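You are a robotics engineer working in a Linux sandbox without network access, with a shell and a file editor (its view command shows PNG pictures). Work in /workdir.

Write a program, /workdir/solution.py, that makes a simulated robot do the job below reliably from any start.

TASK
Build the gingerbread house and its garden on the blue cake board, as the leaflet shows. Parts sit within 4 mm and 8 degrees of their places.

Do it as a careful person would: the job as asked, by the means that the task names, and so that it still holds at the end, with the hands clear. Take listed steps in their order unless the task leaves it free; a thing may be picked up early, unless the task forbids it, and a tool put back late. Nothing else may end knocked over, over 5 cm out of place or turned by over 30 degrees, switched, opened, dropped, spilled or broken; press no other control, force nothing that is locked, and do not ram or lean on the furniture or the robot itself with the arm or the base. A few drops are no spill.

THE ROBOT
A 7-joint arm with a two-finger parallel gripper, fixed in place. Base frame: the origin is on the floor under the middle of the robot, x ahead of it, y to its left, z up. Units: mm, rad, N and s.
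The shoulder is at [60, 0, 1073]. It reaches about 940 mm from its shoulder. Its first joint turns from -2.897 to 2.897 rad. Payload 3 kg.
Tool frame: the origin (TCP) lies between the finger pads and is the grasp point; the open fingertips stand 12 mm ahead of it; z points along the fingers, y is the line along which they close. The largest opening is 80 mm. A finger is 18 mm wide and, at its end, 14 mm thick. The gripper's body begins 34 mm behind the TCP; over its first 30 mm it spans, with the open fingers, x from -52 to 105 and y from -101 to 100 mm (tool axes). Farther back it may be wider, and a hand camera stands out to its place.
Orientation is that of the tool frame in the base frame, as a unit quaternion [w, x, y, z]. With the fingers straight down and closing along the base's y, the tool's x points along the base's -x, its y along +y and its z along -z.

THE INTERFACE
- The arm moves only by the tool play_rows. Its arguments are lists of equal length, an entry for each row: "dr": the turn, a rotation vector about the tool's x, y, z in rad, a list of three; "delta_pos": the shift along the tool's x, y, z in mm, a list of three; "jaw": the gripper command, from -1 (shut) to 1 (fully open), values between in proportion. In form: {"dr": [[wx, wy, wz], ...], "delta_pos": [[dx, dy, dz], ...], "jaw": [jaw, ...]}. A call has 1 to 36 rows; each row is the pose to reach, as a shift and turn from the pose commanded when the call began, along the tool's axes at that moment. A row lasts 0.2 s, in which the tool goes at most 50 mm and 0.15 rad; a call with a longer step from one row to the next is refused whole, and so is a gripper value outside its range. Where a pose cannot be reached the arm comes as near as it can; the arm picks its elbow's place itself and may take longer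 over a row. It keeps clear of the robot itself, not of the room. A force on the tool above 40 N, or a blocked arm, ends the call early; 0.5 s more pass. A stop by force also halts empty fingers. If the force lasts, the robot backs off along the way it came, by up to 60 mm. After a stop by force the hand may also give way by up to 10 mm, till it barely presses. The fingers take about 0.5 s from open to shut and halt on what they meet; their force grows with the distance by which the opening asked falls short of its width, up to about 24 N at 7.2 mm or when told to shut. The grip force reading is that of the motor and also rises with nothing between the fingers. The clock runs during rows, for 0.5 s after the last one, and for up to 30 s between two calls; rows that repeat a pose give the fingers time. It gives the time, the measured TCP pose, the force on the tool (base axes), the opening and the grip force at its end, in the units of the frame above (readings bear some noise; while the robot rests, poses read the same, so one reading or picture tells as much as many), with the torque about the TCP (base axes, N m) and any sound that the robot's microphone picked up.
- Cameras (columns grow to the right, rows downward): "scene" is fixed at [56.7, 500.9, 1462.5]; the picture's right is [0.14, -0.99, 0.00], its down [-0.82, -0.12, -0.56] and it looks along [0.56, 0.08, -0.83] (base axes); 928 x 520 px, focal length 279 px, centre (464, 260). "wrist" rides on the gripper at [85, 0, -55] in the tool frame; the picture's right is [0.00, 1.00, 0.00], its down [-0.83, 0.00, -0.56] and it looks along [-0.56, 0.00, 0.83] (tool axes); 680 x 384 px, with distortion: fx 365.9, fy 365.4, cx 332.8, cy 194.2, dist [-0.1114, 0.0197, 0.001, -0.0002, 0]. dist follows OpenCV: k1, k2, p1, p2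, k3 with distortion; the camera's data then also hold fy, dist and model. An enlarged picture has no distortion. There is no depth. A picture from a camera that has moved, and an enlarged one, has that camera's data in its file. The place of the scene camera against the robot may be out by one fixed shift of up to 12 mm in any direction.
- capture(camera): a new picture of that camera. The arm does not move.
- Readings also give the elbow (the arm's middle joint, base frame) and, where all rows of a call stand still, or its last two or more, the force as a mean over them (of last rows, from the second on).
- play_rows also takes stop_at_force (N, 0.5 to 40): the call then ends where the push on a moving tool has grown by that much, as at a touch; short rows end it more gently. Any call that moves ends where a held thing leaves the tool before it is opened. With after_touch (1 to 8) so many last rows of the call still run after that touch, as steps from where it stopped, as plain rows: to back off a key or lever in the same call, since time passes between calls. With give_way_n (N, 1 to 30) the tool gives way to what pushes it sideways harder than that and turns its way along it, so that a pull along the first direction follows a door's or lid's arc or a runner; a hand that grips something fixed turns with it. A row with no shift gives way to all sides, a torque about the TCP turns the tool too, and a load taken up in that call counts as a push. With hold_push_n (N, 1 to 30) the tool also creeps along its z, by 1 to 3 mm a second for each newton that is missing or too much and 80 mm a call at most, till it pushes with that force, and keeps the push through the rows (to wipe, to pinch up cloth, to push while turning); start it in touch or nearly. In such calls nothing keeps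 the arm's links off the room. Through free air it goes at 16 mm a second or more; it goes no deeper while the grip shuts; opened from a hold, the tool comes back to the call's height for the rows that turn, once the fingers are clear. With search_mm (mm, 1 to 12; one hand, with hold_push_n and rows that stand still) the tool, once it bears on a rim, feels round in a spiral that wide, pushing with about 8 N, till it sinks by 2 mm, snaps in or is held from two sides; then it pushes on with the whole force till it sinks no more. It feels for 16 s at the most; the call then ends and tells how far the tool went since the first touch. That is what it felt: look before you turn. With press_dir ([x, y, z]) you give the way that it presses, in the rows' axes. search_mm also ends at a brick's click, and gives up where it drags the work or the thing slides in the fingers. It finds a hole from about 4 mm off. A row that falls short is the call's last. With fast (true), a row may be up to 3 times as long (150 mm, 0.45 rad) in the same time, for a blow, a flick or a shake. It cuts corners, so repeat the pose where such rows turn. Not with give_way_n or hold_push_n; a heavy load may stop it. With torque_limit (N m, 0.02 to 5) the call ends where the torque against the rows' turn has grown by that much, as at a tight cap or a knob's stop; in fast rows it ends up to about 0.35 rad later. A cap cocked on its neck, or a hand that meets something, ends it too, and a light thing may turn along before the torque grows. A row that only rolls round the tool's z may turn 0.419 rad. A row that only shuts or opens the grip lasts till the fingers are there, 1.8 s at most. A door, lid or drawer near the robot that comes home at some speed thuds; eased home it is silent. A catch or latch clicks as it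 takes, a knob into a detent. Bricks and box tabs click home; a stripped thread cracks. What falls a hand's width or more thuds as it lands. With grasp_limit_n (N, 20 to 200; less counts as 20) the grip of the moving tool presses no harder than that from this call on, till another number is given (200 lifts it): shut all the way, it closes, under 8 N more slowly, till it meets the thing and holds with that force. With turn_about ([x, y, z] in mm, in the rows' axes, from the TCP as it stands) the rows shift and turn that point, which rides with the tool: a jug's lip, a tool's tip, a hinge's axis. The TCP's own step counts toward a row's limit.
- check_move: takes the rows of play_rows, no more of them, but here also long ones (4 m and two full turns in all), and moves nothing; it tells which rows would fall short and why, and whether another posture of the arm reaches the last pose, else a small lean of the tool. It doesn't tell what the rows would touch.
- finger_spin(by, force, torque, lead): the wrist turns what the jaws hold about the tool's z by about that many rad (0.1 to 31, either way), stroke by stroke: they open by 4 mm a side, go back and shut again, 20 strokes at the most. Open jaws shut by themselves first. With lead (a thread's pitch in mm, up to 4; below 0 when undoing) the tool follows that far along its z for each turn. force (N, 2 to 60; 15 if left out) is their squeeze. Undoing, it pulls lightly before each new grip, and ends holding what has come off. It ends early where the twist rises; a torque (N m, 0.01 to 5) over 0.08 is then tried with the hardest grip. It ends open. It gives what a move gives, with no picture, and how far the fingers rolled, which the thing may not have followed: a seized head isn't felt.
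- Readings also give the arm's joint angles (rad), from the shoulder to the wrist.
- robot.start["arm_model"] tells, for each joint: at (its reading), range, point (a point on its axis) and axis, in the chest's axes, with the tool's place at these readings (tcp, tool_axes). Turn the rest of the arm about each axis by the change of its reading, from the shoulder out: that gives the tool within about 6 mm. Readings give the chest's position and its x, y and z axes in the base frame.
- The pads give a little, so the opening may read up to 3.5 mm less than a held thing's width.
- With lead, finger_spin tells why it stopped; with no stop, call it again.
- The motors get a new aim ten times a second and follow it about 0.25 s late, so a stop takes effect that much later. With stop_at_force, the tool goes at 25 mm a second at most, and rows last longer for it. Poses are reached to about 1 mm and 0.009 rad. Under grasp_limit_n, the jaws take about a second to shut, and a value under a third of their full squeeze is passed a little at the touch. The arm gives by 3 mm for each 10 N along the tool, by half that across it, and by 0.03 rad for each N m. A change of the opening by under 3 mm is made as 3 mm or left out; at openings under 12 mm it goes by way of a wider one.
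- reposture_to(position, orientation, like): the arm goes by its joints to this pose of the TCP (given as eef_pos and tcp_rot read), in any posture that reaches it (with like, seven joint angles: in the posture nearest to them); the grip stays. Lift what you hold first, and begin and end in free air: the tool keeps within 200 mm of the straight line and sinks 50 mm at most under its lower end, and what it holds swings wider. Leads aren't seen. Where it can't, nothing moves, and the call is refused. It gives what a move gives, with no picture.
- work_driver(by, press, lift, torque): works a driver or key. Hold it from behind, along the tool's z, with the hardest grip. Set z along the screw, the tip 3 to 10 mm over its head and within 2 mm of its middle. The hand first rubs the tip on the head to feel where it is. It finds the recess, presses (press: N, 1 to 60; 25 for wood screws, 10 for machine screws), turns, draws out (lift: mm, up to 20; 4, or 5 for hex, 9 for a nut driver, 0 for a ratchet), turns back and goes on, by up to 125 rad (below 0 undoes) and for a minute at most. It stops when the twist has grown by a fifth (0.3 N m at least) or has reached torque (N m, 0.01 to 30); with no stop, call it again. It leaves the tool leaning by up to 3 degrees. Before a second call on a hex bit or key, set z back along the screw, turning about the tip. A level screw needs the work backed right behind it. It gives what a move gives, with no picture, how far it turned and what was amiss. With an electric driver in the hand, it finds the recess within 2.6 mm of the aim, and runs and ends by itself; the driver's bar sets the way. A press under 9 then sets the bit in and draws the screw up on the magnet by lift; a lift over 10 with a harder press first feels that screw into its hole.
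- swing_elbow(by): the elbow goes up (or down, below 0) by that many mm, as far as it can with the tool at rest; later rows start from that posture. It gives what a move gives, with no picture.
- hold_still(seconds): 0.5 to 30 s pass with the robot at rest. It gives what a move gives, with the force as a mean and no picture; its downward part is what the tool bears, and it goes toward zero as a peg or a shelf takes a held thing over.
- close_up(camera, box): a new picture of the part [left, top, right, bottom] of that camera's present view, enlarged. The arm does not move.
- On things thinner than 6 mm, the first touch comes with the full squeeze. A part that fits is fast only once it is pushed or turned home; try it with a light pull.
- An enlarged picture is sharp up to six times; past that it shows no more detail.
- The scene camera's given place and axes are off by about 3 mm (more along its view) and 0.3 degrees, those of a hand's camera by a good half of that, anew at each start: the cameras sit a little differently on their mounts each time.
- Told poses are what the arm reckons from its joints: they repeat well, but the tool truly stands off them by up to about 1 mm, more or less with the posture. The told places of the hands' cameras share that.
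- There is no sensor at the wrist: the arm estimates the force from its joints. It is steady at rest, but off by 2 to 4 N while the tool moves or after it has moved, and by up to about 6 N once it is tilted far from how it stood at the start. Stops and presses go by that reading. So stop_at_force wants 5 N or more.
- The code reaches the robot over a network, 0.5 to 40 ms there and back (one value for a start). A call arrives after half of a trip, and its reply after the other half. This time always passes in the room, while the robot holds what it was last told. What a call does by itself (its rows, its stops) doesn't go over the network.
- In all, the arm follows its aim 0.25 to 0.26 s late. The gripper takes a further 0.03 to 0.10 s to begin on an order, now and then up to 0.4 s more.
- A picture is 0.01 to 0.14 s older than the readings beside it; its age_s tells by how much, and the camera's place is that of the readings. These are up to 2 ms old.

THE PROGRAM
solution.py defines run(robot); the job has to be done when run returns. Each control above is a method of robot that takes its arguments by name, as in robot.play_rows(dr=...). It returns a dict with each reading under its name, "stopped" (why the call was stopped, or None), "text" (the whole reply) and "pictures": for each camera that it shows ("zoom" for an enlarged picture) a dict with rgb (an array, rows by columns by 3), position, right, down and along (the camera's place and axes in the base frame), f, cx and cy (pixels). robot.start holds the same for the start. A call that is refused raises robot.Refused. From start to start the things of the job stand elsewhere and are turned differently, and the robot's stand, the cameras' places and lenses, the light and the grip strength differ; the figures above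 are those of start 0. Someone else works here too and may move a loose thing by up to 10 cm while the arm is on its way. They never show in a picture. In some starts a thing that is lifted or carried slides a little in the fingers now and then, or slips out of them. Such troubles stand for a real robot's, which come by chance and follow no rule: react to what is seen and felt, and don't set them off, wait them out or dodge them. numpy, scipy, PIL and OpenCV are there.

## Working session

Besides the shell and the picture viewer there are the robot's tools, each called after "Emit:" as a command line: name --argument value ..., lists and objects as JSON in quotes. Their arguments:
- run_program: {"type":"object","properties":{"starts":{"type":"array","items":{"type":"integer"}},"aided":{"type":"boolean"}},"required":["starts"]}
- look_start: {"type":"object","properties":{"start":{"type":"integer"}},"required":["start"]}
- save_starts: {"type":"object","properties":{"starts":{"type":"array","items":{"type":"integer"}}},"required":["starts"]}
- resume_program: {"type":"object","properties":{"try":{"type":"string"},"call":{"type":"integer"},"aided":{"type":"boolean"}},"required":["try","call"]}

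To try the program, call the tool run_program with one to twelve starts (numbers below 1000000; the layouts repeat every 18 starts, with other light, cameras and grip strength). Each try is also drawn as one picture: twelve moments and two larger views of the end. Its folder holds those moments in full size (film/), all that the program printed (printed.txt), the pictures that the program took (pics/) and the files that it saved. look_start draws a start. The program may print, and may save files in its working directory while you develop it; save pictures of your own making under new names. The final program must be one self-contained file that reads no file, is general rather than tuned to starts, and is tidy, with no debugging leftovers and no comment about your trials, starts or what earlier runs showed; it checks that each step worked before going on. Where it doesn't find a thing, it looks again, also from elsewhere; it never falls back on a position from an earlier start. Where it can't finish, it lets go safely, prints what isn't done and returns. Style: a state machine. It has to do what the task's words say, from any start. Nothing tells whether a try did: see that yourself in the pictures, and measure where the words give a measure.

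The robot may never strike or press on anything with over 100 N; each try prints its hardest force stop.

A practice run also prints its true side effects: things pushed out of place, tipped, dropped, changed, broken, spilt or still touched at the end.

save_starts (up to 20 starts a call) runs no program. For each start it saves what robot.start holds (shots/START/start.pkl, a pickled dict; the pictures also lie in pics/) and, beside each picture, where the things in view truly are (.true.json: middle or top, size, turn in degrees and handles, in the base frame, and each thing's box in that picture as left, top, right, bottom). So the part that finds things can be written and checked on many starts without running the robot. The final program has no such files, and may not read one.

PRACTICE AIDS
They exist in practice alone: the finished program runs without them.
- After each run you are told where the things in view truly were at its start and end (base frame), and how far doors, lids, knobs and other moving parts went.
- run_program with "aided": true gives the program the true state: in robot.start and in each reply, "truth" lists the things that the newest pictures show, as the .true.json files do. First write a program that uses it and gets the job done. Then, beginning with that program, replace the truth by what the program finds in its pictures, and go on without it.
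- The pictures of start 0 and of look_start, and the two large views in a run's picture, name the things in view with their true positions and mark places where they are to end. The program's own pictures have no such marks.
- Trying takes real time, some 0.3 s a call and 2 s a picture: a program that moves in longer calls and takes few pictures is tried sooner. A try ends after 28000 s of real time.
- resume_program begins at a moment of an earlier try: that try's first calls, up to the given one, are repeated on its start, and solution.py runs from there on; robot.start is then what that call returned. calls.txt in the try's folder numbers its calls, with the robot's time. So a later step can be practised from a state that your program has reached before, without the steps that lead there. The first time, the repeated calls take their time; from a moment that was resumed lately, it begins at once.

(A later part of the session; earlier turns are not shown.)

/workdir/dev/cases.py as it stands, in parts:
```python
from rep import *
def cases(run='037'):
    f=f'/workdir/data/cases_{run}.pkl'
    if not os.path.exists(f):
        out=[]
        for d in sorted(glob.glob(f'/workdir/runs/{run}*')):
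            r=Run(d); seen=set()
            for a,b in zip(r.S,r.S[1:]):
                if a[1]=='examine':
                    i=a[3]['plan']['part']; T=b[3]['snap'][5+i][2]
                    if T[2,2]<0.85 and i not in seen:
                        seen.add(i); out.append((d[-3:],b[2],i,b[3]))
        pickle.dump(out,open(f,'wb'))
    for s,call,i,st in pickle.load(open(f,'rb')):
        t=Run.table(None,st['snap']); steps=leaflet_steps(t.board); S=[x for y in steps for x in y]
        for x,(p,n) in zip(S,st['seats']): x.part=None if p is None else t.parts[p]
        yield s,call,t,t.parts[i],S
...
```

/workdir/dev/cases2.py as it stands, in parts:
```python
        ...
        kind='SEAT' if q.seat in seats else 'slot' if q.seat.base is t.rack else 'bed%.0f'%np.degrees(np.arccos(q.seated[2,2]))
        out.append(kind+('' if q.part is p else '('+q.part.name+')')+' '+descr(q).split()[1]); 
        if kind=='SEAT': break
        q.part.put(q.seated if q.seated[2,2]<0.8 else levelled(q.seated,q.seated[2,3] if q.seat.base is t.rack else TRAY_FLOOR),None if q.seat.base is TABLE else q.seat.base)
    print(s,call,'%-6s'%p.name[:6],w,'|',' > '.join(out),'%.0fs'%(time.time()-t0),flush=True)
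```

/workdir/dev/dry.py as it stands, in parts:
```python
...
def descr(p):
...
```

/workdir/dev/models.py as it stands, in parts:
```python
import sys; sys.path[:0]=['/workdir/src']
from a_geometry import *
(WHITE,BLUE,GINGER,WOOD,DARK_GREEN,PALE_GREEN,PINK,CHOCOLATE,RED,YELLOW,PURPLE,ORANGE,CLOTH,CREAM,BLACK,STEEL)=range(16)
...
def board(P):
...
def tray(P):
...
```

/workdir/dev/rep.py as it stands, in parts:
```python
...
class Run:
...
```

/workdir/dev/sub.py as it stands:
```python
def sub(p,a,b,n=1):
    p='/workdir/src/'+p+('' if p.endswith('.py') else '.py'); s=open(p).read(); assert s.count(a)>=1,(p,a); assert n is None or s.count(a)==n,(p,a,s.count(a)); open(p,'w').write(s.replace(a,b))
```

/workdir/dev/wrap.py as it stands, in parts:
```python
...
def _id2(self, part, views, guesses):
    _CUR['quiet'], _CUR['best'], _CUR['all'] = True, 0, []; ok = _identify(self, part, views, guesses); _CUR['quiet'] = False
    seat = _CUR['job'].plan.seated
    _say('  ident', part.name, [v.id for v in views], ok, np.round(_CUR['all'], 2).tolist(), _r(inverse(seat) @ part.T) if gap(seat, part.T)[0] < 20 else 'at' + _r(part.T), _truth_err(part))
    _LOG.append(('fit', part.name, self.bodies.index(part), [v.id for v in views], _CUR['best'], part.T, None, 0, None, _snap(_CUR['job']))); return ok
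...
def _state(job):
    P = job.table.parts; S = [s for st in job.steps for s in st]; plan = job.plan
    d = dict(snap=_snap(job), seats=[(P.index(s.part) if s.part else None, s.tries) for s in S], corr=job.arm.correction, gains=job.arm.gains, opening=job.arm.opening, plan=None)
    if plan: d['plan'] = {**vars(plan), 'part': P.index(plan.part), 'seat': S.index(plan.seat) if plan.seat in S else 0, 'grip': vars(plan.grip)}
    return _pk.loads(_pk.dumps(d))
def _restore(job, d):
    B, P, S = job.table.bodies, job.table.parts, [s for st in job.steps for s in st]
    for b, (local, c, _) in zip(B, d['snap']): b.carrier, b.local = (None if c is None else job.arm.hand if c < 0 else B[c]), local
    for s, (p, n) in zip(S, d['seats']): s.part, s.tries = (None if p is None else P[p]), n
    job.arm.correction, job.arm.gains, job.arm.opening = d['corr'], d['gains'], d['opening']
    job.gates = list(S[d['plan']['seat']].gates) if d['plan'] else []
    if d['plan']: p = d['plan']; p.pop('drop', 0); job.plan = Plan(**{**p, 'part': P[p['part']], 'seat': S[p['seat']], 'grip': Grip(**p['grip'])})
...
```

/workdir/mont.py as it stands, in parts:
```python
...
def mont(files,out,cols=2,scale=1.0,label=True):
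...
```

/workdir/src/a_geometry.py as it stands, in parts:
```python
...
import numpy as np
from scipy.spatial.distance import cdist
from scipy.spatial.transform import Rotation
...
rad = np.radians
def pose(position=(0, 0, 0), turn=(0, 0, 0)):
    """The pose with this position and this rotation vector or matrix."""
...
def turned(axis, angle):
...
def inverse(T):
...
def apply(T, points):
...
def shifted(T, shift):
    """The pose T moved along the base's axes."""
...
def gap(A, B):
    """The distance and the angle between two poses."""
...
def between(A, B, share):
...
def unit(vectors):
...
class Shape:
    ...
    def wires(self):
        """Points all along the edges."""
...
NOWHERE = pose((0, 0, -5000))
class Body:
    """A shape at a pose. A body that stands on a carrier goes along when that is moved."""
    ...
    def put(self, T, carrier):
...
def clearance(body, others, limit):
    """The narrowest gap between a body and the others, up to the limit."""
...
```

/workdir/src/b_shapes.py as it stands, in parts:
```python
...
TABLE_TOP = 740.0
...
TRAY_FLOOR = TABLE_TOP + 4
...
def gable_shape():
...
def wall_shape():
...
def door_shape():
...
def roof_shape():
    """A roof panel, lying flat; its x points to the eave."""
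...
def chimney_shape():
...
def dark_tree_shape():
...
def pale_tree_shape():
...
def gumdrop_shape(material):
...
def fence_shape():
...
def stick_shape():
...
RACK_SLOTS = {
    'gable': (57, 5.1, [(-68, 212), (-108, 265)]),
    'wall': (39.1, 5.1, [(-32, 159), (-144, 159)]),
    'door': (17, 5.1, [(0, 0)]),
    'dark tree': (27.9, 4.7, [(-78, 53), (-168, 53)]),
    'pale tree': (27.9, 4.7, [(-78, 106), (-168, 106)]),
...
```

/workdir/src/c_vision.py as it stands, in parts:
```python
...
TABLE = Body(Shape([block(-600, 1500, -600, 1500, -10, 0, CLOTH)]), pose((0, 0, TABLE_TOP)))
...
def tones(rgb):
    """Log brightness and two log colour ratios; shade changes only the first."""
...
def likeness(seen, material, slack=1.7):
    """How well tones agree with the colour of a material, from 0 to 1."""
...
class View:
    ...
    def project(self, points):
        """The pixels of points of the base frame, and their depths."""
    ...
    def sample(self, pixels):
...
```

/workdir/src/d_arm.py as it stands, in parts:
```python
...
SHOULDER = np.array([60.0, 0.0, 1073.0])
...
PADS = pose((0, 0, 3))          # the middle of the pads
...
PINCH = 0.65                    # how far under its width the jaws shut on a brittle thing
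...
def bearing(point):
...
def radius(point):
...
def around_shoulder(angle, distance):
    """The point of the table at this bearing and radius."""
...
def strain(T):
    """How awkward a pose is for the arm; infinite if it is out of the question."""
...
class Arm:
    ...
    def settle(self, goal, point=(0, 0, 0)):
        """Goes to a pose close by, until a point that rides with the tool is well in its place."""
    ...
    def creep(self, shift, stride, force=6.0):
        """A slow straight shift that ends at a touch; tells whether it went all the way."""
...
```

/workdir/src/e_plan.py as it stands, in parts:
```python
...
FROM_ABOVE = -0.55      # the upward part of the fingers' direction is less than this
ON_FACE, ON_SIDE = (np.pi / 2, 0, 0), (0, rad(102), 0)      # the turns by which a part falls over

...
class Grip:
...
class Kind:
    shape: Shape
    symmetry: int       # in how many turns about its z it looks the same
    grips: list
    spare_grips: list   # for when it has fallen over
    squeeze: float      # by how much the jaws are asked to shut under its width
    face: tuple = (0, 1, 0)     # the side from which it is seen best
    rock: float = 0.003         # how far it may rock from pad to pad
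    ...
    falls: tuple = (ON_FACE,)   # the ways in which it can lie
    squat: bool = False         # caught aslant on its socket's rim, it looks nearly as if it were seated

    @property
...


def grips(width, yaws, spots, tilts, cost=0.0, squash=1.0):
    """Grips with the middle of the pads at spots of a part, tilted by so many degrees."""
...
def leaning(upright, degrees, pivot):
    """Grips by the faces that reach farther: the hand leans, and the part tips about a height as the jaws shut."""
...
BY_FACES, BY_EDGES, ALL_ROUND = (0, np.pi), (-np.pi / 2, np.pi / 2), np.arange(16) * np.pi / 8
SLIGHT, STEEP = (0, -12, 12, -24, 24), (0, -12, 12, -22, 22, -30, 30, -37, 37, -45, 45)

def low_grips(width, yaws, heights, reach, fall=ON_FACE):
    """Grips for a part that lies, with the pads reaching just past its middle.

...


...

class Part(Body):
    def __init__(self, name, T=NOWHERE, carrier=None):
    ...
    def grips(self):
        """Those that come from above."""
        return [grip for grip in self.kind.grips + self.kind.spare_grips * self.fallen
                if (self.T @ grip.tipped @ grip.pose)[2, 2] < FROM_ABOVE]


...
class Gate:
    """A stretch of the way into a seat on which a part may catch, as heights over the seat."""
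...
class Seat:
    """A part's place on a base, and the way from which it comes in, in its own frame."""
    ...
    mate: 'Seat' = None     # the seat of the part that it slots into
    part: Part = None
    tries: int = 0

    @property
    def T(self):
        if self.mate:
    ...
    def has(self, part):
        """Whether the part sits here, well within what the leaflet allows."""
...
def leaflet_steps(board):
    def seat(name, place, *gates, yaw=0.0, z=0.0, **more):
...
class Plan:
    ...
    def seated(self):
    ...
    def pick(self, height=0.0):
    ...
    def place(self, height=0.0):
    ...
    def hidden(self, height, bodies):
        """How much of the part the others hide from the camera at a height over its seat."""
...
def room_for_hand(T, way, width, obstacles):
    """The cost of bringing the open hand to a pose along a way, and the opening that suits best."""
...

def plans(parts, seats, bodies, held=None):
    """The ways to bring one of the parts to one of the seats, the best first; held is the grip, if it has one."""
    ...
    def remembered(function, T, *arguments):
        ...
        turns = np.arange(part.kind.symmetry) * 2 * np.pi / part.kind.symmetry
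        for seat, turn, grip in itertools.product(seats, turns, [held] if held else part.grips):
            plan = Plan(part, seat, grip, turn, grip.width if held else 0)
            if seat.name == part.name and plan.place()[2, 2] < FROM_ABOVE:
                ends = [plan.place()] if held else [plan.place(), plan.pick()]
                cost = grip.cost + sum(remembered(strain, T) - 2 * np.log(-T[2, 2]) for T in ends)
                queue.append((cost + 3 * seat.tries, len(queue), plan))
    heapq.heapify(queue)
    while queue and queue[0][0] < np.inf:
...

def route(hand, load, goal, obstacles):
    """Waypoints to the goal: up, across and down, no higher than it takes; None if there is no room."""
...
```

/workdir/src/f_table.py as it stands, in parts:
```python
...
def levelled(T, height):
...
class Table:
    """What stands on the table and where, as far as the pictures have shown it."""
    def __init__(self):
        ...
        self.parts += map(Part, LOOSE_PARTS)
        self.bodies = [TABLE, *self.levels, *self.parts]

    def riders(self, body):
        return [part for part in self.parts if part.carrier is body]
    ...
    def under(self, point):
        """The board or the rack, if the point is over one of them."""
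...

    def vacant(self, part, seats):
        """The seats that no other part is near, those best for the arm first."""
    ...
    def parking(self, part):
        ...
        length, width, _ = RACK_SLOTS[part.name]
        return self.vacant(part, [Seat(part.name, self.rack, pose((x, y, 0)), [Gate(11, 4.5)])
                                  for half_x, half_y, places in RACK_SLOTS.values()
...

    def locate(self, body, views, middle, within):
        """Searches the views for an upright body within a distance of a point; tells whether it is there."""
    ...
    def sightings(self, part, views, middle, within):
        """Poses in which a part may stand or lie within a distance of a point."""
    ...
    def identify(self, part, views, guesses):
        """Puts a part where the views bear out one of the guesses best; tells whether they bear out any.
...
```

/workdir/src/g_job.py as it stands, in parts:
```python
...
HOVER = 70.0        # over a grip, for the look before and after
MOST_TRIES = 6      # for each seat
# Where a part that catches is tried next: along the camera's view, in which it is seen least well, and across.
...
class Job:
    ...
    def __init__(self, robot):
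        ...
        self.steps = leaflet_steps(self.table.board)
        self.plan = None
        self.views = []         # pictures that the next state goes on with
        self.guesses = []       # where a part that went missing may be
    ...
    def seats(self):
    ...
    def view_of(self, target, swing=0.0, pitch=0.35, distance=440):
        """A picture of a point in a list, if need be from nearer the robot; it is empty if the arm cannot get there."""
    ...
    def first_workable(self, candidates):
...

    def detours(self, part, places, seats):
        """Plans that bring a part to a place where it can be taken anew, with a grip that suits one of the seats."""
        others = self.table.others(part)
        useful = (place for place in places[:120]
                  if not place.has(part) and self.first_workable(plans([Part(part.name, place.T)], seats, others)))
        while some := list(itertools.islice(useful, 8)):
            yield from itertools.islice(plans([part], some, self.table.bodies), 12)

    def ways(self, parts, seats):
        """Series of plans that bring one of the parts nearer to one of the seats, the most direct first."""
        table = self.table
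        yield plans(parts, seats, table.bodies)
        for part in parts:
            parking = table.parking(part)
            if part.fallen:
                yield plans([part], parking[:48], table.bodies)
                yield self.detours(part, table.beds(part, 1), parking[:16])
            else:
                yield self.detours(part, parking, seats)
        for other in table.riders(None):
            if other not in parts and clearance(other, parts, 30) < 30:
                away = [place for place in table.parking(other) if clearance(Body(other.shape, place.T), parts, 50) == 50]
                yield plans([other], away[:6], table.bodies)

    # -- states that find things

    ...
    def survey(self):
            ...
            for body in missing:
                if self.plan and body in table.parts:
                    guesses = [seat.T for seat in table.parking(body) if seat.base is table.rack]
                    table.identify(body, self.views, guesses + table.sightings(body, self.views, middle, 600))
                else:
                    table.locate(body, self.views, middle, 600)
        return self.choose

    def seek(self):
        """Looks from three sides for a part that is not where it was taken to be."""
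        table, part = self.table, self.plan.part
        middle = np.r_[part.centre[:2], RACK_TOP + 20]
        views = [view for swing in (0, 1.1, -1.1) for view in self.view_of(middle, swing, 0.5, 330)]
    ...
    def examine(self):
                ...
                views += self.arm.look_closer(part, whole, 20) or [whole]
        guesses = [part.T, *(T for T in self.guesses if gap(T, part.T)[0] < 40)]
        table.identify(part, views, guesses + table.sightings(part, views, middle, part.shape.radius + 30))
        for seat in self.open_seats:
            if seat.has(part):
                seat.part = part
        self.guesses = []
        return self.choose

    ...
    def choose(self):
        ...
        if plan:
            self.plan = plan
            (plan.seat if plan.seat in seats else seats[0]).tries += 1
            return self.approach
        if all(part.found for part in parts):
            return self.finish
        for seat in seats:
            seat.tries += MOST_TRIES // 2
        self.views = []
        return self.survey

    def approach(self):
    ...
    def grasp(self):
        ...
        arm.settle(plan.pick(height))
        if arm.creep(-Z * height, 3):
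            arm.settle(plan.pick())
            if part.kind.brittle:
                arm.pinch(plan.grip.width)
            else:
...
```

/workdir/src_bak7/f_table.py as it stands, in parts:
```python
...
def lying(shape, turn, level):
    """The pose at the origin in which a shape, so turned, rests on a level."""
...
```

View /workdir/m.png

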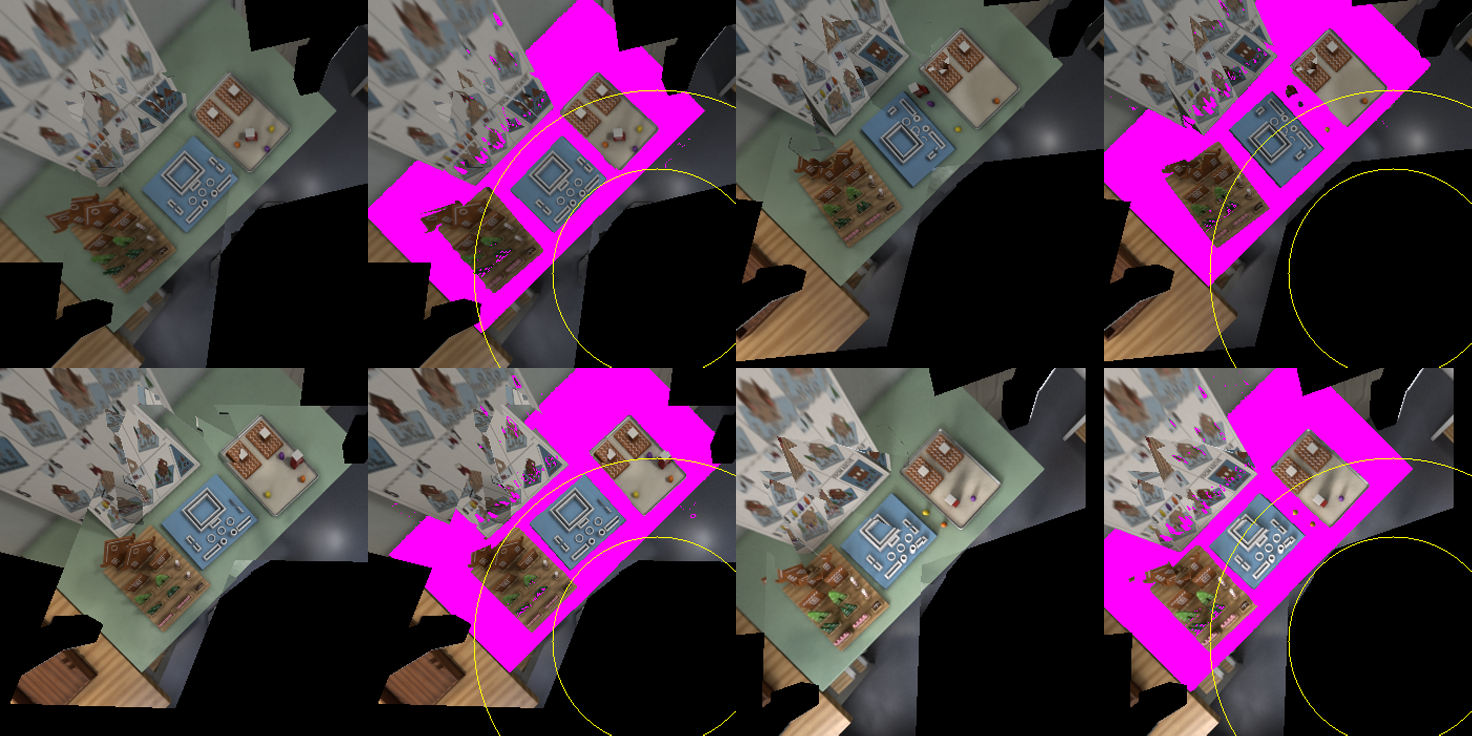

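```bash
cd /workdir; rm -rf src_bak8; cp -r src src_bak8; cd dev; cat > /tmp/e.py <<'E'
from sub import sub
import re
p='/workdir/src/e_plan.py'; s=open(p).read()
a=s.index('def low_grips'); b=s.index('class Part(Body)')
s=s[:a]+'''def across(width, *heights):
    return [((0, 0, height), X, width) for height in heights]


def through(width, *spots):
    return [((x, 0, z), Y, width) for x, z in spots]


def end_to_end(width, *places):
    return [((x, 0, width / 2), Z, width) for x in places]


def grips_round(T, middle, direction, width):
    """Grips from above on a line through a part in the pose T, with the pads reaching more or less far past it."""
    y = T[:3, :3] @ direction
    down = unit(y[2] * y - Z)
    frame = inverse(T) @ pose(apply(T, middle), np.c_[np.cross(y, down), y, down])
    return [Grip(frame @ pose(Z * (reach - 9 * (np.cos(tilt) + abs(np.sin(tilt)))), Y * tilt) @ turned(Z, yaw)
                 @ inverse(PADS), width, 4 + 5 / reach, 1.0, width, np.eye(4))
            for tilt, yaw, reach in itertools.product(rad(np.arange(-48, 49, 12)), BY_FACES, (9, 6, 3.5, 2, 1))
            if abs(y[2]) < 0.8]


def gable():
    by_peak = grips(7, BY_FACES, [(0, 0, 84)], SLIGHT, squash=0.9)
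    by_eave = grips(7, BY_FACES, [(-45, 0, 56), (45, 0, 56)], STEEP, 6, 0.9)
    return Kind(gable_shape(), 2, by_peak + leaning(by_peak, 7, 4.5) + leaning(by_peak, 12, 4.5) + by_eave,
                through(7, (0, 84), (-45, 50), (45, 50), (-40, 14), (40, 14)), 4.2)


def wall():
    lines = across(74, 47, 29, 11) + end_to_end(58, -22, 0, 22) + through(7, (0, 45), (-25, 40), (25, 40))
    return Kind(wall_shape(), 2, grips(7, BY_FACES, [(0, 0, 42)], SLIGHT, squash=0.9), lines, 4.2)


def door():
    holds = grips(29.5, BY_EDGES, [(0, 0, 28)], STEEP) + grips(29.5, BY_EDGES, [(0, -4, 33), (0, 4, 33)], STEEP, 1)
    return Kind(door_shape(), 2, holds, across(29.5, 28, 18, 8) + end_to_end(46.8, 0) + through(7, (0, 32)), 3.3)


def roof():
    def by_knob(height, tilts):
        return grips(28, BY_FACES, [(8.3, 0, height)], tilts, squash=0.945)

    holds = (by_knob(18, (0,)) + by_knob(20.5, STEEP[1:]) + leaning(by_knob(24, STEEP), 6, 20)
             + leaning(by_knob(26.5, STEEP), 10, 20) + grips(27, BY_EDGES, [(8.3, 0, 20.5)], STEEP, 3.5, 0.93))
    return Kind(roof_shape(), 1, holds, [], 2.7, face=(0, 0, 1))


def chimney():
    holds = grips(26, BY_FACES, [(0, 0, 32)], STEEP) + grips(30, BY_EDGES, [(0, 0, 34)], SLIGHT, 2)
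    lines = across(29, 34) + across(41.6, 8) + through(26, (0, 31))
    return Kind(chimney_shape(), 2, holds, lines, 2.0, falls=(ON_FACE, ON_SIDE), stout=True)


def tree(shape):
    """Trees are too thin to be pinched by their faces, so they hang by the tips of a tier."""
    lines = across(33.5, 49) + across(43.4, 29) + across(52, 6)
    return Kind(shape, 2, grips(33.5, BY_EDGES, [(0, 0, 51)], STEEP), lines, 2.5, rock=0.03)


def gumdrop(material):
    holds = grips(19.5, ALL_ROUND, [(0, 0, 18)], STEEP, squash=0.94)
    return Kind(gumdrop_shape(material), 16, holds, across(19.5, 9, 13) + end_to_end(21, 0), 4.2,
                face=(0, 0, 0), drop=2, stout=True, squat=True)


KINDS = {
    'gable': gable(),
    'wall': wall(),
    'door': door(),
    'roof': roof(),
    'chimney': chimney(),
    'dark tree': tree(dark_tree_shape()),
    'pale tree': tree(pale_tree_shape()),
    'orange gumdrop': gumdrop(ORANGE),
    'purple gumdrop': gumdrop(PURPLE),
    'yellow gumdrop': gumdrop(YELLOW),
    'fence': Kind(fence_shape(), 2, grips(60, BY_EDGES, [(0, 0, 23), (0, 0, 27)], SLIGHT),
                  across(60, 25, 15, 6), PINCH, drop=1),
    'candy stick': Kind(stick_shape(), 16, grips(12, ALL_ROUND, [(0, 0, 42)], SLIGHT),
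                        across(12, 46, 28, 10), 3.2, face=(0, 0, 0)),
}


'''+s[b:]
open(p,'w').write(s)
sub('e_plan','''    spare_grips: list   # for when it has fallen over
''','''    lines: list         # on which the jaws can take it when it has fallen over: middle, direction and width
''')
sub('e_plan','''    squat: bool = False ''','''    stout: bool = False         # let go aslant, it drops onto its foot
    squat: bool = False ''')
sub('e_plan','''        return [grip for grip in self.kind.grips + self.kind.spare_grips * self.fallen
                if (self.T @ grip.tipped @ grip.pose)[2, 2] < FROM_ABOVE]
''','''        spare = [grip for line in self.kind.lines * self.fallen for grip in grips_round(self.T, *line)]
        return [grip for grip in self.kind.grips + spare if (self.T @ grip.tipped @ grip.pose)[2, 2] < FROM_ABOVE]
''')
sub('e_plan','''ON_FACE, ON_SIDE =''','''FROM_ASIDE = -0.3       # and less than this where a part that has fallen is stood up
ON_FACE, ON_SIDE =''')
sub('e_plan','''        for seat, turn, grip in itertools.product(seats, turns, [held] if held else part.grips):
            plan = Plan(part, seat, grip, turn, grip.width if held else 0)
            if seat.name == part.name and plan.place()[2, 2] < FROM_ABOVE:
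                ends = [plan.place()] if held else [plan.place(), plan.pick()]
                cost = grip.cost + sum(remembered(strain, T) - 2 * np.log(-T[2, 2]) for T in ends)
                queue.append((cost + 3 * seat.tries, len(queue), plan))
''','''        for seat, turn, grip in itertools.product(seats, turns, [held] if held else part.grips):
            plan = Plan(part, seat, grip, turn, grip.width if held else 0)
            if seat.name == part.name and plan.place()[2, 2] < (FROM_ASIDE if part.fallen else FROM_ABOVE):
                ends = [plan.place()] if held else [plan.place(), plan.pick()]
                cost = grip.cost + sum(remembered(strain, T) - 2 * np.log(-T[2, 2]) for T in ends)
                queue.append((cost + 3 * seat.tries, len(queue), plan))
''')
p='/workdir/src/f_table.py'; s=open(p).read()
a=s.index('    def vacant'); b=s.index('    def locate')
s=s[:a]+'''    def map_cloth(self, views):
        """Notes the points at which the views show nothing but the bare table cloth."""
        grid = np.mgrid[-760:760:8, -760:760:8, :1].transpose(3, 1, 2, 0)[0] + [*SHOULDER[:2], TABLE_TOP]
        bare = np.zeros(grid.shape[:2], np.uint8)
        for view in views:
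            pixels, _ = view.project(grid)
            bare |= view.holds(pixels, 3) & (likeness(tones(view.sample(pixels)), CLOTH) > 0.5)
        self.cloth = grid[cv2.erode(bare, np.ones((3, 3))) > 0]

    def vacant(self, part, seats):
        """The seats that nothing else is near."""
        others = [other for other in self.parts if other is not part]
        return [seat for seat in seats if clearance(Body(part.shape, seat.T), others, 13) > 12]

    def beds(self, part, share):
        """Free places on the tray or the cloth for a part that stands (share 0), lies (1), or is let go in between."""
        turns = [pose(turn=np.multiply(share, fall)) for fall in part.kind.falls[:None if share else 1]]
        yaws = [yaw for yaw in ALL_ROUND[::2] if share or yaw < 2 * np.pi / part.kind.symmetry]
        rests = [turned(Z, yaw) @ lying(part.shape, pose(-apply(turn, part.shape.centre) * [1, 1, 0]) @ turn, 0)
                 for turn in turns for yaw in yaws]
        outlines = np.array([apply(rest, part.shape.wires[::3]) for rest in rests]) * [1, 1, 0]
        floor = apply(self.tray.T, np.mgrid[-92:93:8, -136:137:8, 4:5].reshape(3, -1).T)
        flat = KDTree(np.vstack([self.cloth, floor]))
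        things = [apply(body.T, body.shape.corners) for body in (self.leaflet, *self.parts) if body is not part]
        room = KDTree(np.vstack(things)).query(flat.data)[0]
        merits = np.minimum(room, 110) - np.abs(np.linalg.norm((flat.data - SHOULDER)[:, :2], axis=1) - 540) / 3
        spots, beds = [], []
        for spot in flat.data[np.argsort(-merits)[:2500:2]]:
            if len(spots) < 14 and all(np.linalg.norm(spot - other) > 40 for other in spots):
                fitting = flat.query(outlines + spot)[0].max(1) < 6
                if fitting.mean() >= 0.5:
                    spots.append(spot)
                    beds += [shifted(rest, spot) for rest in itertools.compress(rests, fitting)]
        return self.vacant(part, [Seat(part.name, TABLE, inverse(TABLE.T) @ T, [Gate(10, 2)], rim=False, way=T[2, :3])
                                  for T in beds if not self.under(T[:3, 3])])

    def parking(self, part):
        """Free places where a part can stand for a while; slots of the rack are better than beds."""
        length, width, _ = RACK_SLOTS.get(part.name, (np.inf, np.inf, None))
        slots = [Seat(part.name, self.rack, pose((x, y, 0)), [Gate(11, 4.5)], tries=-1)
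                 for half_x, half_y, places in RACK_SLOTS.values()
                 if half_x >= length and half_y >= width for x, y in places]
        return self.vacant(part, slots) + self.beds(part, 0.2 * (part.fallen and part.kind.stout))

'''+s[b:]
open(p,'w').write(s)
sub('f_table','''        self.bodies = [TABLE, *self.levels, *self.parts]
''','''        self.bodies = [TABLE, *self.levels, *self.parts]
        self.cloth = np.zeros((0, 3))
''')
sub('a_geometry','from scipy.spatial.distance import cdist','from scipy.spatial import KDTree\nfrom scipy.spatial.distance import cdist')
E
PYTHONPATH=. python3 /tmp/e.py; cat lib.py | head -20
```

```text
import sys,pickle,time,glob; sys.path[:0]=['/workdir']
from mont import mont
import importlib.util
def build(files=None):
    fs=sorted(glob.glob('/workdir/src/*.py')) if files is None else files
    return '\n'.join(open(f).read() for f in fs)
for f in sorted(glob.glob('/workdir/src/*.py')): exec(compile(open(f).read(),f,'exec'))
def rT(T): t=twist(T); return np.r_[np.round(t[:3],1),np.round(np.degrees(t[3:]),1)].tolist()
def load(s):
    L=pickle.load(open(f'/workdir/data/s_{s}/log.pkl','rb')); D={p['tag']:p for p in L}; return D,L[0]['truth']
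def overlay(view,bodies,others=(),s=1,gain=1.2):
    im=cv2.resize(np.clip(view.rgb[:,:,::-1]*gain,0,255).astype(np.uint8),None,fx=s,fy=s)
    for b in bodies:
        m=Marks(view,b,list(bodies)+list(others),2)
        for i,p in enumerate(m.pixels):
            good=(m.qualities[i]*(np.abs(m.offsets[i])<max(0.6,m.scale[i]))).max()>0.3
            cv2.circle(im,tuple(np.round((p*s-0.5)*16).astype(int)),12,((0,255,0) if m.weights[i]>.5 else (255,255,0)) if good else (0,0,255),-1,cv2.LINE_AA,4)
    return im
```

```bash
cd /workdir/dev; cat > /tmp/e.py <<'E'
from sub import sub
p='/workdir/src/e_plan.py'; s=open(p).read()
a=s.index('def plans('); b=s.index('def route(')
s=s[:a]+'''def best_first(items, *stages):
    """What comes of the items through all stages, the cheapest first; a stage yields extra costs and new items."""
    order = itertools.count()
    queue = [(0.0, next(order), 0, item) for item in items]
    while queue:
        cost, _, done, item = heapq.heappop(queue)
        if done == len(stages):
            yield item
            continue
        for extra, successor in stages[done](item):
            if extra < np.inf:
                heapq.heappush(queue, (cost + extra, next(order), done + 1, successor))


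def plans(parts, seats, bodies, held=None, useful=lambda seat: True):
    """The ways to bring one of the parts to a useful seat, the best first; held is the grip, if it has one."""
    rooms = {}

    def awkwardness(T):
        return strain(T) - 2 * np.log(-T[2, 2])

    def room(part, T, way, width):
        key = part, width, (np.round(T, 2) + 0).tobytes()
        if key not in rooms:
            rooms[key] = room_for_hand(T, way, width, [body for body in bodies if body is not part])
        return rooms[key]

    def with_grips(part):
        for plan in (Plan(part, grip) for grip in part.grips):
            yield plan.grip.cost + awkwardness(plan.pick()), plan

    def with_room_to_pick(plan):
        cost, opening = room(plan.part, plan.pick(), Z, plan.grip.span)
        yield cost, replace(plan, pick_opening=opening)

    def with_seats(plan):
        part = plan.part
        for seat, turn in itertools.product(seats, np.linspace(0, 2 * np.pi, part.kind.symmetry, endpoint=False)):
            plan = replace(plan, seat=seat, turn=turn)
            if seat.name == part.name and (T := plan.place())[2, 2] < (FROM_ASIDE if part.fallen else FROM_ABOVE):
                yield seat.cost + 3 * seat.tries + awkwardness(T), plan

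    def with_room_to_place(plan):
        if useful(plan.seat):
            cost, opening = room(plan.part, plan.place(), plan.way, plan.grip.width)
            if cost < np.inf:
                yield cost + 6 * plan.hidden(plan.seat.gates[-1].top + 3, bodies), replace(plan, place_opening=opening)

    if held:
        return best_first([Plan(part, held, pick_opening=held.width) for part in parts], with_seats, with_room_to_place)
    return best_first(parts, with_grips, with_room_to_pick, with_seats, with_room_to_place)


'''+s[b:]
open(p,'w').write(s)
sub('e_plan','''    part: Part
    seat: Seat
    grip: Grip
    turn: float         # of the part on its seat, one of those in which it looks the same
''','''    part: Part
    grip: Grip
    seat: Seat = None
    turn: float = 0.0   # of the part on its seat, one of those in which it looks the same
''')
sub('e_plan','''    part: Part = None
    tries''','''    cost: float = 0.0
    part: Part = None
    tries''')
sub('f_table','''        others = [other for other in self.parts if other is not part]
        return [seat for seat in seats if clearance(Body(part.shape, seat.T), others, 13) > 12]
''','''        others = [body for body in self.bodies if body not in (part, TABLE, self.tray)]
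        return [seat for seat in seats
                if clearance(Body(part.shape, seat.T), [body for body in others if body is not seat.base], 13) > 12]
''')
sub('f_table','''        return self.vacant(part, [Seat(part.name, TABLE, inverse(TABLE.T) @ T, [Gate(10, 2)], rim=False, way=T[2, :3])
                                  for T in beds if not self.under(T[:3, 3])])
''','''        return self.vacant(part, [
            Seat(part.name, TABLE, inverse(TABLE.T) @ T, [Gate(10, 2)], rim=False, way=T[2, :3], cost=3) for T in beds])
''')
sub('f_table',"[Gate(11, 4.5)], tries=-1)","[Gate(11, 4.5)])")
p='/workdir/src/g_job.py'; s=open(p).read()
a=s.index('    def detours('); b=s.index('    # -- states that find things')
s=s[:a]+'''    def detours(self, part, places, seats):
        """Plans that bring a part to a place where it can be taken anew, with a grip that suits one of the seats."""
        @functools.cache
        def useful(place):
            onward = plans([Part(part.name, place.T)], seats, self.table.others(part))
            return not place.has(part) and self.first_workable(onward)
        return plans([part], places, self.table.bodies, useful=useful)

    def ways(self, parts, seats):
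        """Series of plans that bring one of the parts nearer to one of the seats, the most direct first."""
        table = self.table
        yield plans(parts, seats, table.bodies)
        for part in parts:
            parking = table.parking(part)
            if part.fallen:
                yield plans([part], parking, table.bodies)
                yield self.detours(part, table.beds(part, 1), parking)
            else:
                yield self.detours(part, parking, seats)
        for other in table.riders(None):
            if other not in parts and clearance(other, parts, 30) < 30:
                away = [place for place in table.parking(other) if clearance(Body(other.shape, place.T), parts, 50) == 50]
                yield plans([other], away, table.bodies)

'''+s[b:]
open(p,'w').write(s)
sub('g_job','''                    table.locate(body, self.views, middle, 600)
        return self.choose
''','''                    table.locate(body, self.views, middle, 600)
        if not self.plan:
            table.map_cloth(self.views)
        return self.choose
''')
# cases: add cloth
s=open('cases.py').read()
s=s.replace("seen.add(i); out.append((d[-3:],b[2],i,b[3]))","seen.add(i); out.append((d[-3:],b[2],i,{**b[3],'cloth':cloth(r)}))").replace("def cases(","def cloth(r):\n    st=[s for s in r.S if s[1]=='choose'][0]; t=Table(); t.map_cloth([r.view(i) for i in sorted(r.V) if i<=st[2]][1:]); return t.cloth\ndef cases(").replace("steps=leaflet_steps(t.board);","t.cloth=st['cloth']; steps=leaflet_steps(t.board);")
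open('cases.py','w').write(s)
s=open('cases2.py').read()
s=s.replace("q.part.put(q.seated if q.seated[2,2]<0.8 else levelled(q.seated,q.seated[2,3] if q.seat.base is t.rack else TRAY_FLOOR)","q.part.put(q.seated if q.seated[2,2]<0.8 else levelled(q.seated,apply(q.seated,q.part.shape.corners)[:,2].min())").replace("+' '+descr(q).split()[1])","+' '+descr(q).split()[1]+' r%.0f w%.0f d%.1f'%(radius(q.seated[:3,3]),q.grip.width,5/(q.grip.cost-4) if q.part.fallen else 0))")
open('cases2.py','w').write(s)
E
PYTHONPATH=. python3 /tmp/e.py; rm ../data/cases_037.pkl; python3 -c "
from cases import *
print(len(list(cases())))"; (timeout 540 python3 cases2.py 0 > /tmp/c0 2>&1 & timeout 540 python3 cases2.py 1 > /tmp/c1 2>&1; wait); sort /tmp/c0 /tmp/c1 | cut -c1-190
```

```text
36
120 128 wall   table r686 z749 t 89 roll  3 dir 142 | bed90 t12/9 r613 w58 d2.0 > bed0 t36/54 r537 w74 d2.0 > SEAT t0/0 r630 w7 d0.0 216s
120 168 wall   rack  r714 z759 t 90 roll  0 dir 137 | bed0 t24/66 r537 w74 d2.0 > SEAT t0/0 r629 w7 d0.0 6s
120 212 door   board r531 z762 t 90 roll  0 dir  74 | bed90 t24/24 r473 w30 d2.0 > bed0 t36/54 r537 w30 d2.0 > SEAT t12/12 r577 w30 d0.0 211s
120 639 dark t table r474 z740 t 90 roll  0 dir  92 | SEAT t24/66 r562 w43 d1.0 2s
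120 680 dark t rack  r688 z750 t 74 roll  1 dir 142 | NONE 4s
120 771 purple table r375 z740 t 94 roll  0 dir  74 | bed18 t48/28 r579 w20 d3.5 > SEAT t22/22 r543 w20 d0.0 12s
121 296 door   board r446 z763 t 90 roll  0 dir  89 | bed90 t24/24 r617 w30 d2.0 > bed0 t36/54 r539 w30 d2.0 > SEAT t12/12 r522 w30 d0.0 304s
121 928 purple table r402 z740 t 92 roll  0 dir 132 | bed18 t24/50 r560 w20 d3.5 > SEAT t22/22 r487 w20 d0.0 21s
122 561 chimne table r514 z739 t 74 roll  0 dir 106 | SEAT t36/38 r601 w29 d3.5 1s
```

```bash
cd /workdir/dev; timeout 560 python3 -m cProfile -o /tmp/prof cases2.py 0 120:212; python3 -c "
import pstats; pstats.Stats('/tmp/prof').sort_stats('cumtime').print_stats(22)" | cut -c1-140 | tail -26
```

```text
120 212 door   board r531 z762 t 90 roll  0 dir  74 | bed90 t24/24 r473 w30 d2.0 > bed0 t36/54 r537 w30 d2.0 > SEAT t12/12 r577 w30 d0.0 251s

   ncalls  tottime  percall  cumtime  percall filename:lineno(function)
    403/1    0.005    0.000  253.698  253.698 {built-in method builtins.exec}
        1    0.010    0.010  253.698  253.698 cases2.py:1(<module>)
 74013/81    0.020    0.000  251.059    3.099 {built-in method builtins.next}
     74/6    0.001    0.000  250.947   41.824 cases2.py:5(first_workable)
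    128/9    0.002    0.000  250.947   27.883 cases2.py:5(<genexpr>)
    128/9    0.350    0.003  250.944   27.883 /workdir/src/e_plan.py:294(best_first)
17154/3275    0.114    0.000  236.329    0.072 /workdir/src/e_plan.py:336(with_room_to_place)
       68    0.001    0.000  224.659    3.304 /workdir/src/g_job.py:90(useful)
    35094    0.337    0.000  200.255    0.006 /workdir/src/e_plan.py:315(room)
    35059    0.901    0.000  199.454    0.006 /workdir/src/e_plan.py:257(room_for_hand)
   173013   14.729    0.000  195.712    0.001 /workdir/src/a_geometry.py:273(clearance)
  1274406   51.301    0.000  117.801    0.000 /workdir/src/a_geometry.py:214(distance)
    39754    0.084    0.000  107.940    0.003 /workdir/src/e_plan.py:325(with_room_to_pick)
   116248    0.789    0.000   40.480    0.000 /workdir/src/e_plan.py:329(with_seats)
  3484307   40.433    0.000   40.433    0.000 {method 'reduce' of 'numpy.ufunc' objects}
  6284292   32.047    0.000   33.123    0.000 /workdir/src/a_geometry.py:40(apply)
  2096626    0.960    0.000   29.909    0.000 {method 'all' of 'numpy.ndarray' objects}
   137926    0.227    0.000   25.755    0.000 /workdir/src/e_plan.py:312(awkwardness)
   138034    0.251    0.000   25.559    0.000 /workdir/src/d_arm.py:65(strain)
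   138049    4.127    0.000   25.253    0.000 /workdir/src/d_arm.py:49(posture)
```

```bash
cd /workdir/dev; cat > /tmp/e.py <<'E'
from sub import sub
sub('e_plan','''    y = T[:3, :3] @ direction
    down = unit(y[2] * y - Z)
    frame = inverse(T) @ pose(apply(T, middle), np.c_[np.cross(y, down), y, down])
''','''    middle, y = apply(T, middle), T[:3, :3] @ direction
    down = unit(y[2] * y - Z)
    frame = inverse(T) @ pose(middle, np.c_[np.cross(y, down), y, down])
''')
sub('e_plan','''            if abs(y[2]) < 0.8]''','''            if abs(y[2]) < 0.8 and middle[2] - reach > TABLE_TOP]''')
sub('g_job','''MOST_TRIES = 6 ''','''MOST_TRIES = 8 ''')
sub('g_job','''        if arm.creep(-Z * height, 3):
            arm.settle(plan.pick())
            if part.kind.brittle:''','''        if arm.creep(-Z * height, 3):
            arm.settle(plan.pick())
        if gap(arm.T, plan.pick())[0] < 3:      # the fingertips may just touch what a part lies on
            if part.kind.brittle:''')
sub('g_job','''        self.plan = None
''','''        self.part, self.plan = None, None
''')
sub('g_job','''                if self.plan and body in table.parts:
                    guesses = [seat.T for seat in table.parking(body) if seat.base is table.rack]
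                    table.identify(body, self.views, guesses + table.sightings(body, self.views, middle, 600))
                else:
                    table.locate(body, self.views, middle, 600)
        if not self.plan:
            table.map_cloth(self.views)
        return self.choose
''','''                table.locate(body, self.views, middle, 600)
        table.map_cloth(self.views)
        return self.choose

    def scan(self):
        """Looks over the whole table for a part that is missing."""
        table, part, middle = self.table, self.part, self.table.board.centre
        for swings, farther in (((0.6, 0, -0.6), 0), ((-0.9, -0.3, 0.3, 0.9), -120), ((0.45, -0.45), 120)):
            views = [view for swing in swings
                     for view in self.view_of(around_shoulder(bearing(middle) + swing, radius(middle) + farther))]
            slots = [seat.T for seat in table.slots(part)]
            if table.identify(part, views, slots + table.sightings(part, views, middle, 600)):
                return self.examine
        return self.choose
''')
sub('g_job','''        table, part = self.table, self.plan.part
        middle = np.r_''','''        table, part = self.table, self.part
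        middle = np.r_''')
sub('g_job','''        table, part = self.table, self.plan.part
        middle, views = part.centre, []''','''        table, part = self.table, self.part
        middle, views = part.centre, []''')
sub('g_job','''        guesses = [part.T, *(T for T in self.guesses if gap(T, part.T)[0] < 40)]
        table.identify(part, views, guesses + table.sightings(part, views, middle, part.shape.radius + 30))
        for seat''','''        guesses = [part.T, *(T for T in self.guesses if gap(T, part.T)[0] < 40)]
        if part.fallen:
            guesses.append(part.T @ pose(2 * part.shape.centre, Y * np.pi))     # head to foot
        guesses += table.sightings(part, views, middle, part.shape.radius + 30)
        if views and not table.identify(part, views, guesses):
            part.put(NOWHERE, None)
        for seat''')
sub('g_job','''            self.plan = plan
            (plan.seat if plan.seat in seats else seats[0]).tries += 1
            return self.approach
        if all(part.found for part in parts):
            return self.finish
        for seat in seats:
            seat.tries += MOST_TRIES // 2
        self.views = []
        return self.survey
''','''            self.part, self.plan = plan.part, plan
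            (plan.seat if plan.seat in seats else seats[0]).tries += 1
            return self.approach
        # There is no way with the parts as they are taken to be, so the most doubtful one is looked at anew.
        for seat in seats:
            seat.tries += 3
        self.part = min(parts, key=lambda part: (part.found, part.T[2, 2]))
        return self.seek if self.part.found else self.scan
''')
sub('f_table','''    def parking(self, part):
        """Free places where a part can stand for a while; slots of the rack are better than beds."""
        length, width, _ = RACK_SLOTS.get(part.name, (np.inf, np.inf, None))
        slots = [Seat(part.name, self.rack, pose((x, y, 0)), [Gate(11, 4.5)])
                 for half_x, half_y, places in RACK_SLOTS.values()
                 if half_x >= length and half_y >= width for x, y in places]
        return self.vacant(part, slots) + self.beds(part, 0.2 * (part.fallen and part.kind.stout))
''','''    def slots(self, part):
        """The free slots of the rack that a part fits into."""
        length, width, _ = RACK_SLOTS.get(part.name, (np.inf, np.inf, None))
        return self.vacant(part, [Seat(part.name, self.rack, pose((x, y, 0)), [Gate(11, 4.5)])
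                                  for half_x, half_y, places in RACK_SLOTS.values()
                                  if half_x >= length and half_y >= width for x, y in places])

    def parking(self, part):
        """Free places where a part can stand for a while."""
        return self.slots(part) + self.beds(part, 0.2 * (part.fallen and part.kind.stout))
''')
E
PYTHONPATH=. python3 /tmp/e.py; sed -i "s/seat = _CUR\['job'\].plan.seated/seat = _CUR['job'].plan.seated if _CUR['job'].plan else NOWHERE/; s/corr=job.arm.correction,/corr=job.arm.correction, cloth=job.table.cloth.astype(np.int16) if len(_LOG) and _CUR['state'] in ('choose', 'seek') else None,/; s/^    job.gates = list(S/    job.table.cloth = d['cloth'].astype(float) if d.get('cloth') is not None else job.table.cloth; job.part = P[d['plan']['part']] if d['plan'] else None\n    job.gates = list(S/" wrap.py
(nohup python3 cases2.py 0 > /tmp/c0 2>&1 &) ; (nohup python3 cases2.py 1 > /tmp/c1 2>&1 &); sleep 570; cat /tmp/c0 /tmp/c1 | wc -l
```

```text
9
```

```bash
cd /workdir/dev; cat > top2.py <<'E'
from rep import *
ims=[]
for run in sys.argv[1:]:
    r=Run(run); st=[s for s in r.S if s[1]=='choose'][0]; t=r.table(st[3]['snap']); ids=[i for i in sorted(r.V) if i<=st[2]][1:]
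    im=np.zeros((330,330,3),np.uint8)
    def px(P): return np.round((1000-P[:,1::-1])/4).astype(int)
    for sel,col in ((ids,(0,0,160)),([i for i in ids if r.V[i][8] in('find_board','survey')],(0,200,0))):
        t.map_cloth([r.view(i) for i in sel])
        for p in px(t.cloth): cv2.circle(im,tuple(p),1,col,-1)
    for b in t.bodies[1:]:
        for p in px(apply(b.T,b.shape.wires[::3])): cv2.circle(im,tuple(p),0,(255,255,255),-1)
    for s in t.beds(t.parts[2],1): cv2.circle(im,tuple(px(apply(s.T,t.parts[2].shape.centre)[None])[0]),2,(255,0,255),-1)
    ims.append(im)
mont(ims,'/workdir/m.png',4,1.1)
E
python3 top2.py 038_start130 038_start132 038_start134 038_start136 038_start138 038_start139 038_start140 038_start141
```

```text
(no output)
```

View /workdir/m.png

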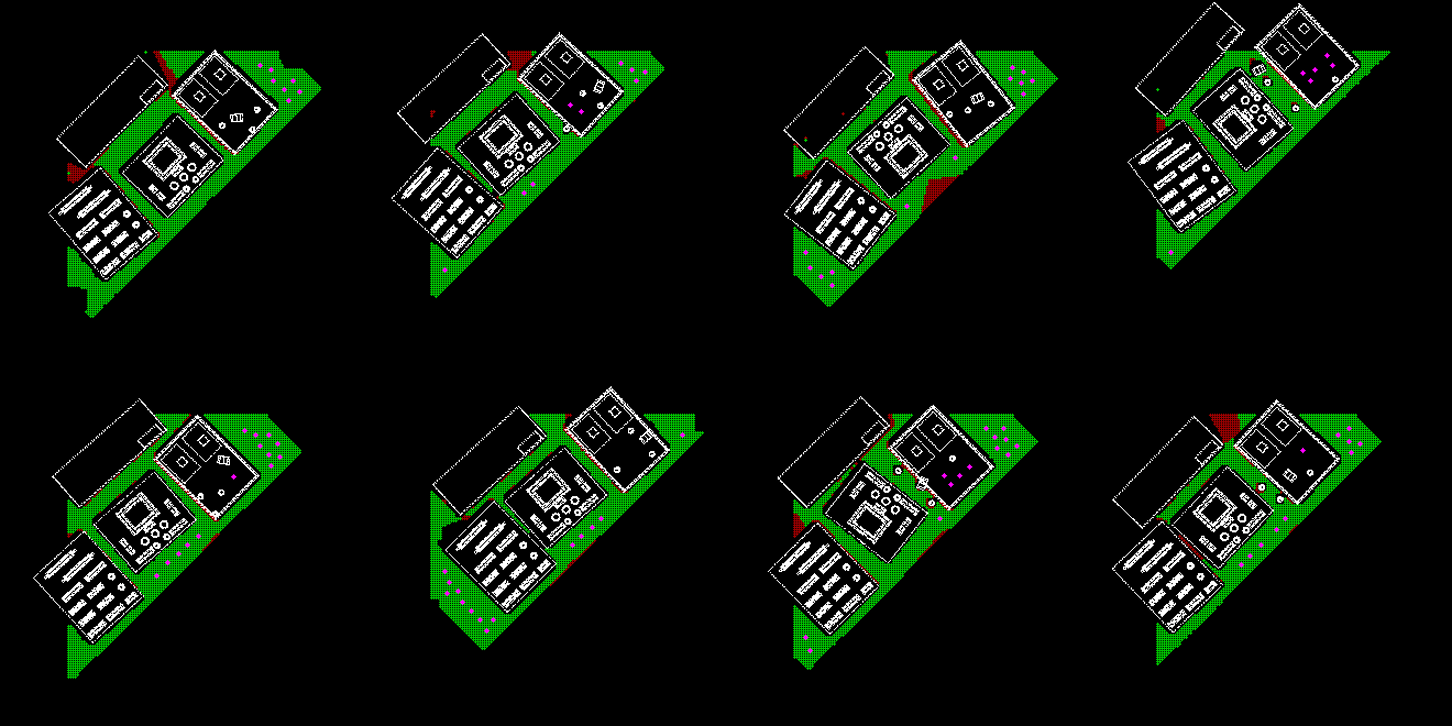

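```bash
cd /workdir/dev; cat > /tmp/e.py <<'E'
from sub import sub
sub('f_table','''        return self.vacant(part, [
            Seat(part.name, TABLE, inverse(TABLE.T) @ T, [Gate(10, 2)], rim=False, way=T[2, :3], cost=3) for T in beds])
''','''        return self.vacant(part, [Seat(part.name, TABLE, inverse(TABLE.T) @ T, [Gate(10, 2)], rim=False, way=T[2, :3],
                                       cost=2 + (gap(T, self.board.T)[0] / 330) ** 4) for T in beds])
''')
E
PYTHONPATH=. python3 /tmp/e.py; sleep 560; sort /tmp/c0 /tmp/c1 | cut -c1-170 | tail -n +10
```

```text
121 611 dark t table r429 z739 t 91 roll  1 dir-128 | NONE 1s
121 928 purple table r402 z740 t 92 roll  0 dir 132 | bed18 t24/50 r560 w20 d3.5 > SEAT t22/22 r487 w20 d0.0 21s
122 561 chimne table r514 z739 t 74 roll  0 dir 106 | SEAT t36/38 r601 w29 d3.5 1s
122 765 pale t rack  r614 z750 t 64 roll 64 dir  61 | NONE 0s
123 1008 fence  table r545 z746 t 90 roll  4 dir -26 | bed0(dark tree) t24/66 r557 w34 d1.0 > NONE 11s
123 133 wall   rack  r723 z749 t167 roll  0 dir 151 | NONE 65s
123 485 chimne board r682 z753 t100 roll 80 dir -96 | NONE 2s
123 616 dark t rack  r653 z755 t101 roll 27 dir  73 | NONE 6s
123 751 purple tray  r542 z744 t 93 roll  0 dir-104 | bed18 t48/27 r618 w20 d1.0 > SEAT t22/22 r585 w20 d0.0 10s
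124 1013 purple tray  r673 z744 t 93 roll  0 dir-165 | bed18 t24/51 r627 w20 d3.5 > SEAT t22/22 r580 w20 d0.0 53s
124 260 door   rack  r535 z750 t 90 roll  1 dir-180 | bed90 t36/35 r631 w47 d2.0 > bed0 t36/54 r552 w30 d2.0 > SEAT t12/12 r614 w30 d0.0 320s
124 809 dark t table r502 z740 t104 roll 76 dir  89 | NONE 0s
```

```bash
sleep 575; sort /tmp/c0 /tmp/c1 | wc -l; pgrep -f cases2 | wc -l
```

```text
24
1
```

```bash
sleep 500; sort /tmp/c0 /tmp/c1 | cut -c1-170 | grep -v -E "^(120 (128|168|212|639|680|771)|121 (296|611|928)|122 (561|765)|123 (1008|133|485|616|751)|124 (1013|260|809)) "; pgrep -f cases2 | wc -l
```

```text
120 1019 fence  rack  r646 z749 t 74 roll  6 dir 160 | bed90 t25/8 r611 w60 d2.0 > bed0 t48/42 r577 w60 d2.0 > SEAT t0/0 r496 w60 d0.0 237s
121 1228 fence  rack  r469 z759 t 90 roll  0 dir 167 | bed0 t36/54 r546 w60 d3.5 > SEAT t0/0 r471 w60 d0.0 8s
122 950 yellow board r676 z761 t 96 roll  0 dir-176 | bed90 t13/11 r529 w21 d2.0 > bed90 t0/0 r601 w21 d3.5 > bed90 t0/0 r593 w21 d3.5 > bed90 t0/0 r601 w21 d3.5 1751s
123 257 door   board r594 z754 t 96 roll 21 dir 134 | NONE 7s
123 578 dark t table r507 z740 t 90 roll  0 dir  15 | SEAT t24/66 r612 w34 d1.0 1s
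123 713 yellow table r595 z739 t 90 roll  0 dir -57 | bed18 t36/36 r541 w20 d2.0 > SEAT t22/22 r585 w20 d0.0 7s
123 959 fence  rack  r687 z751 t 63 roll  6 dir -53 | SEAT t48/15 r566 w60 d2.0 2s
125 285 door   table r458 z740 t 74 roll  0 dir-110 | bed90 t24/8 r667 w30 d2.0 > bed0 t36/54 r585 w30 d2.0 > SEAT t12/12 r606 w30 d0.0 332s
125 630 dark t table r491 z740 t 91 roll  0 dir  59 | NONE 4s
125 718 yellow table r452 z740 t 89 roll  0 dir  45 | bed18 t24/47 r501 w20 d3.5 > SEAT t30/30 r582 w20 d0.0 47s
1
```

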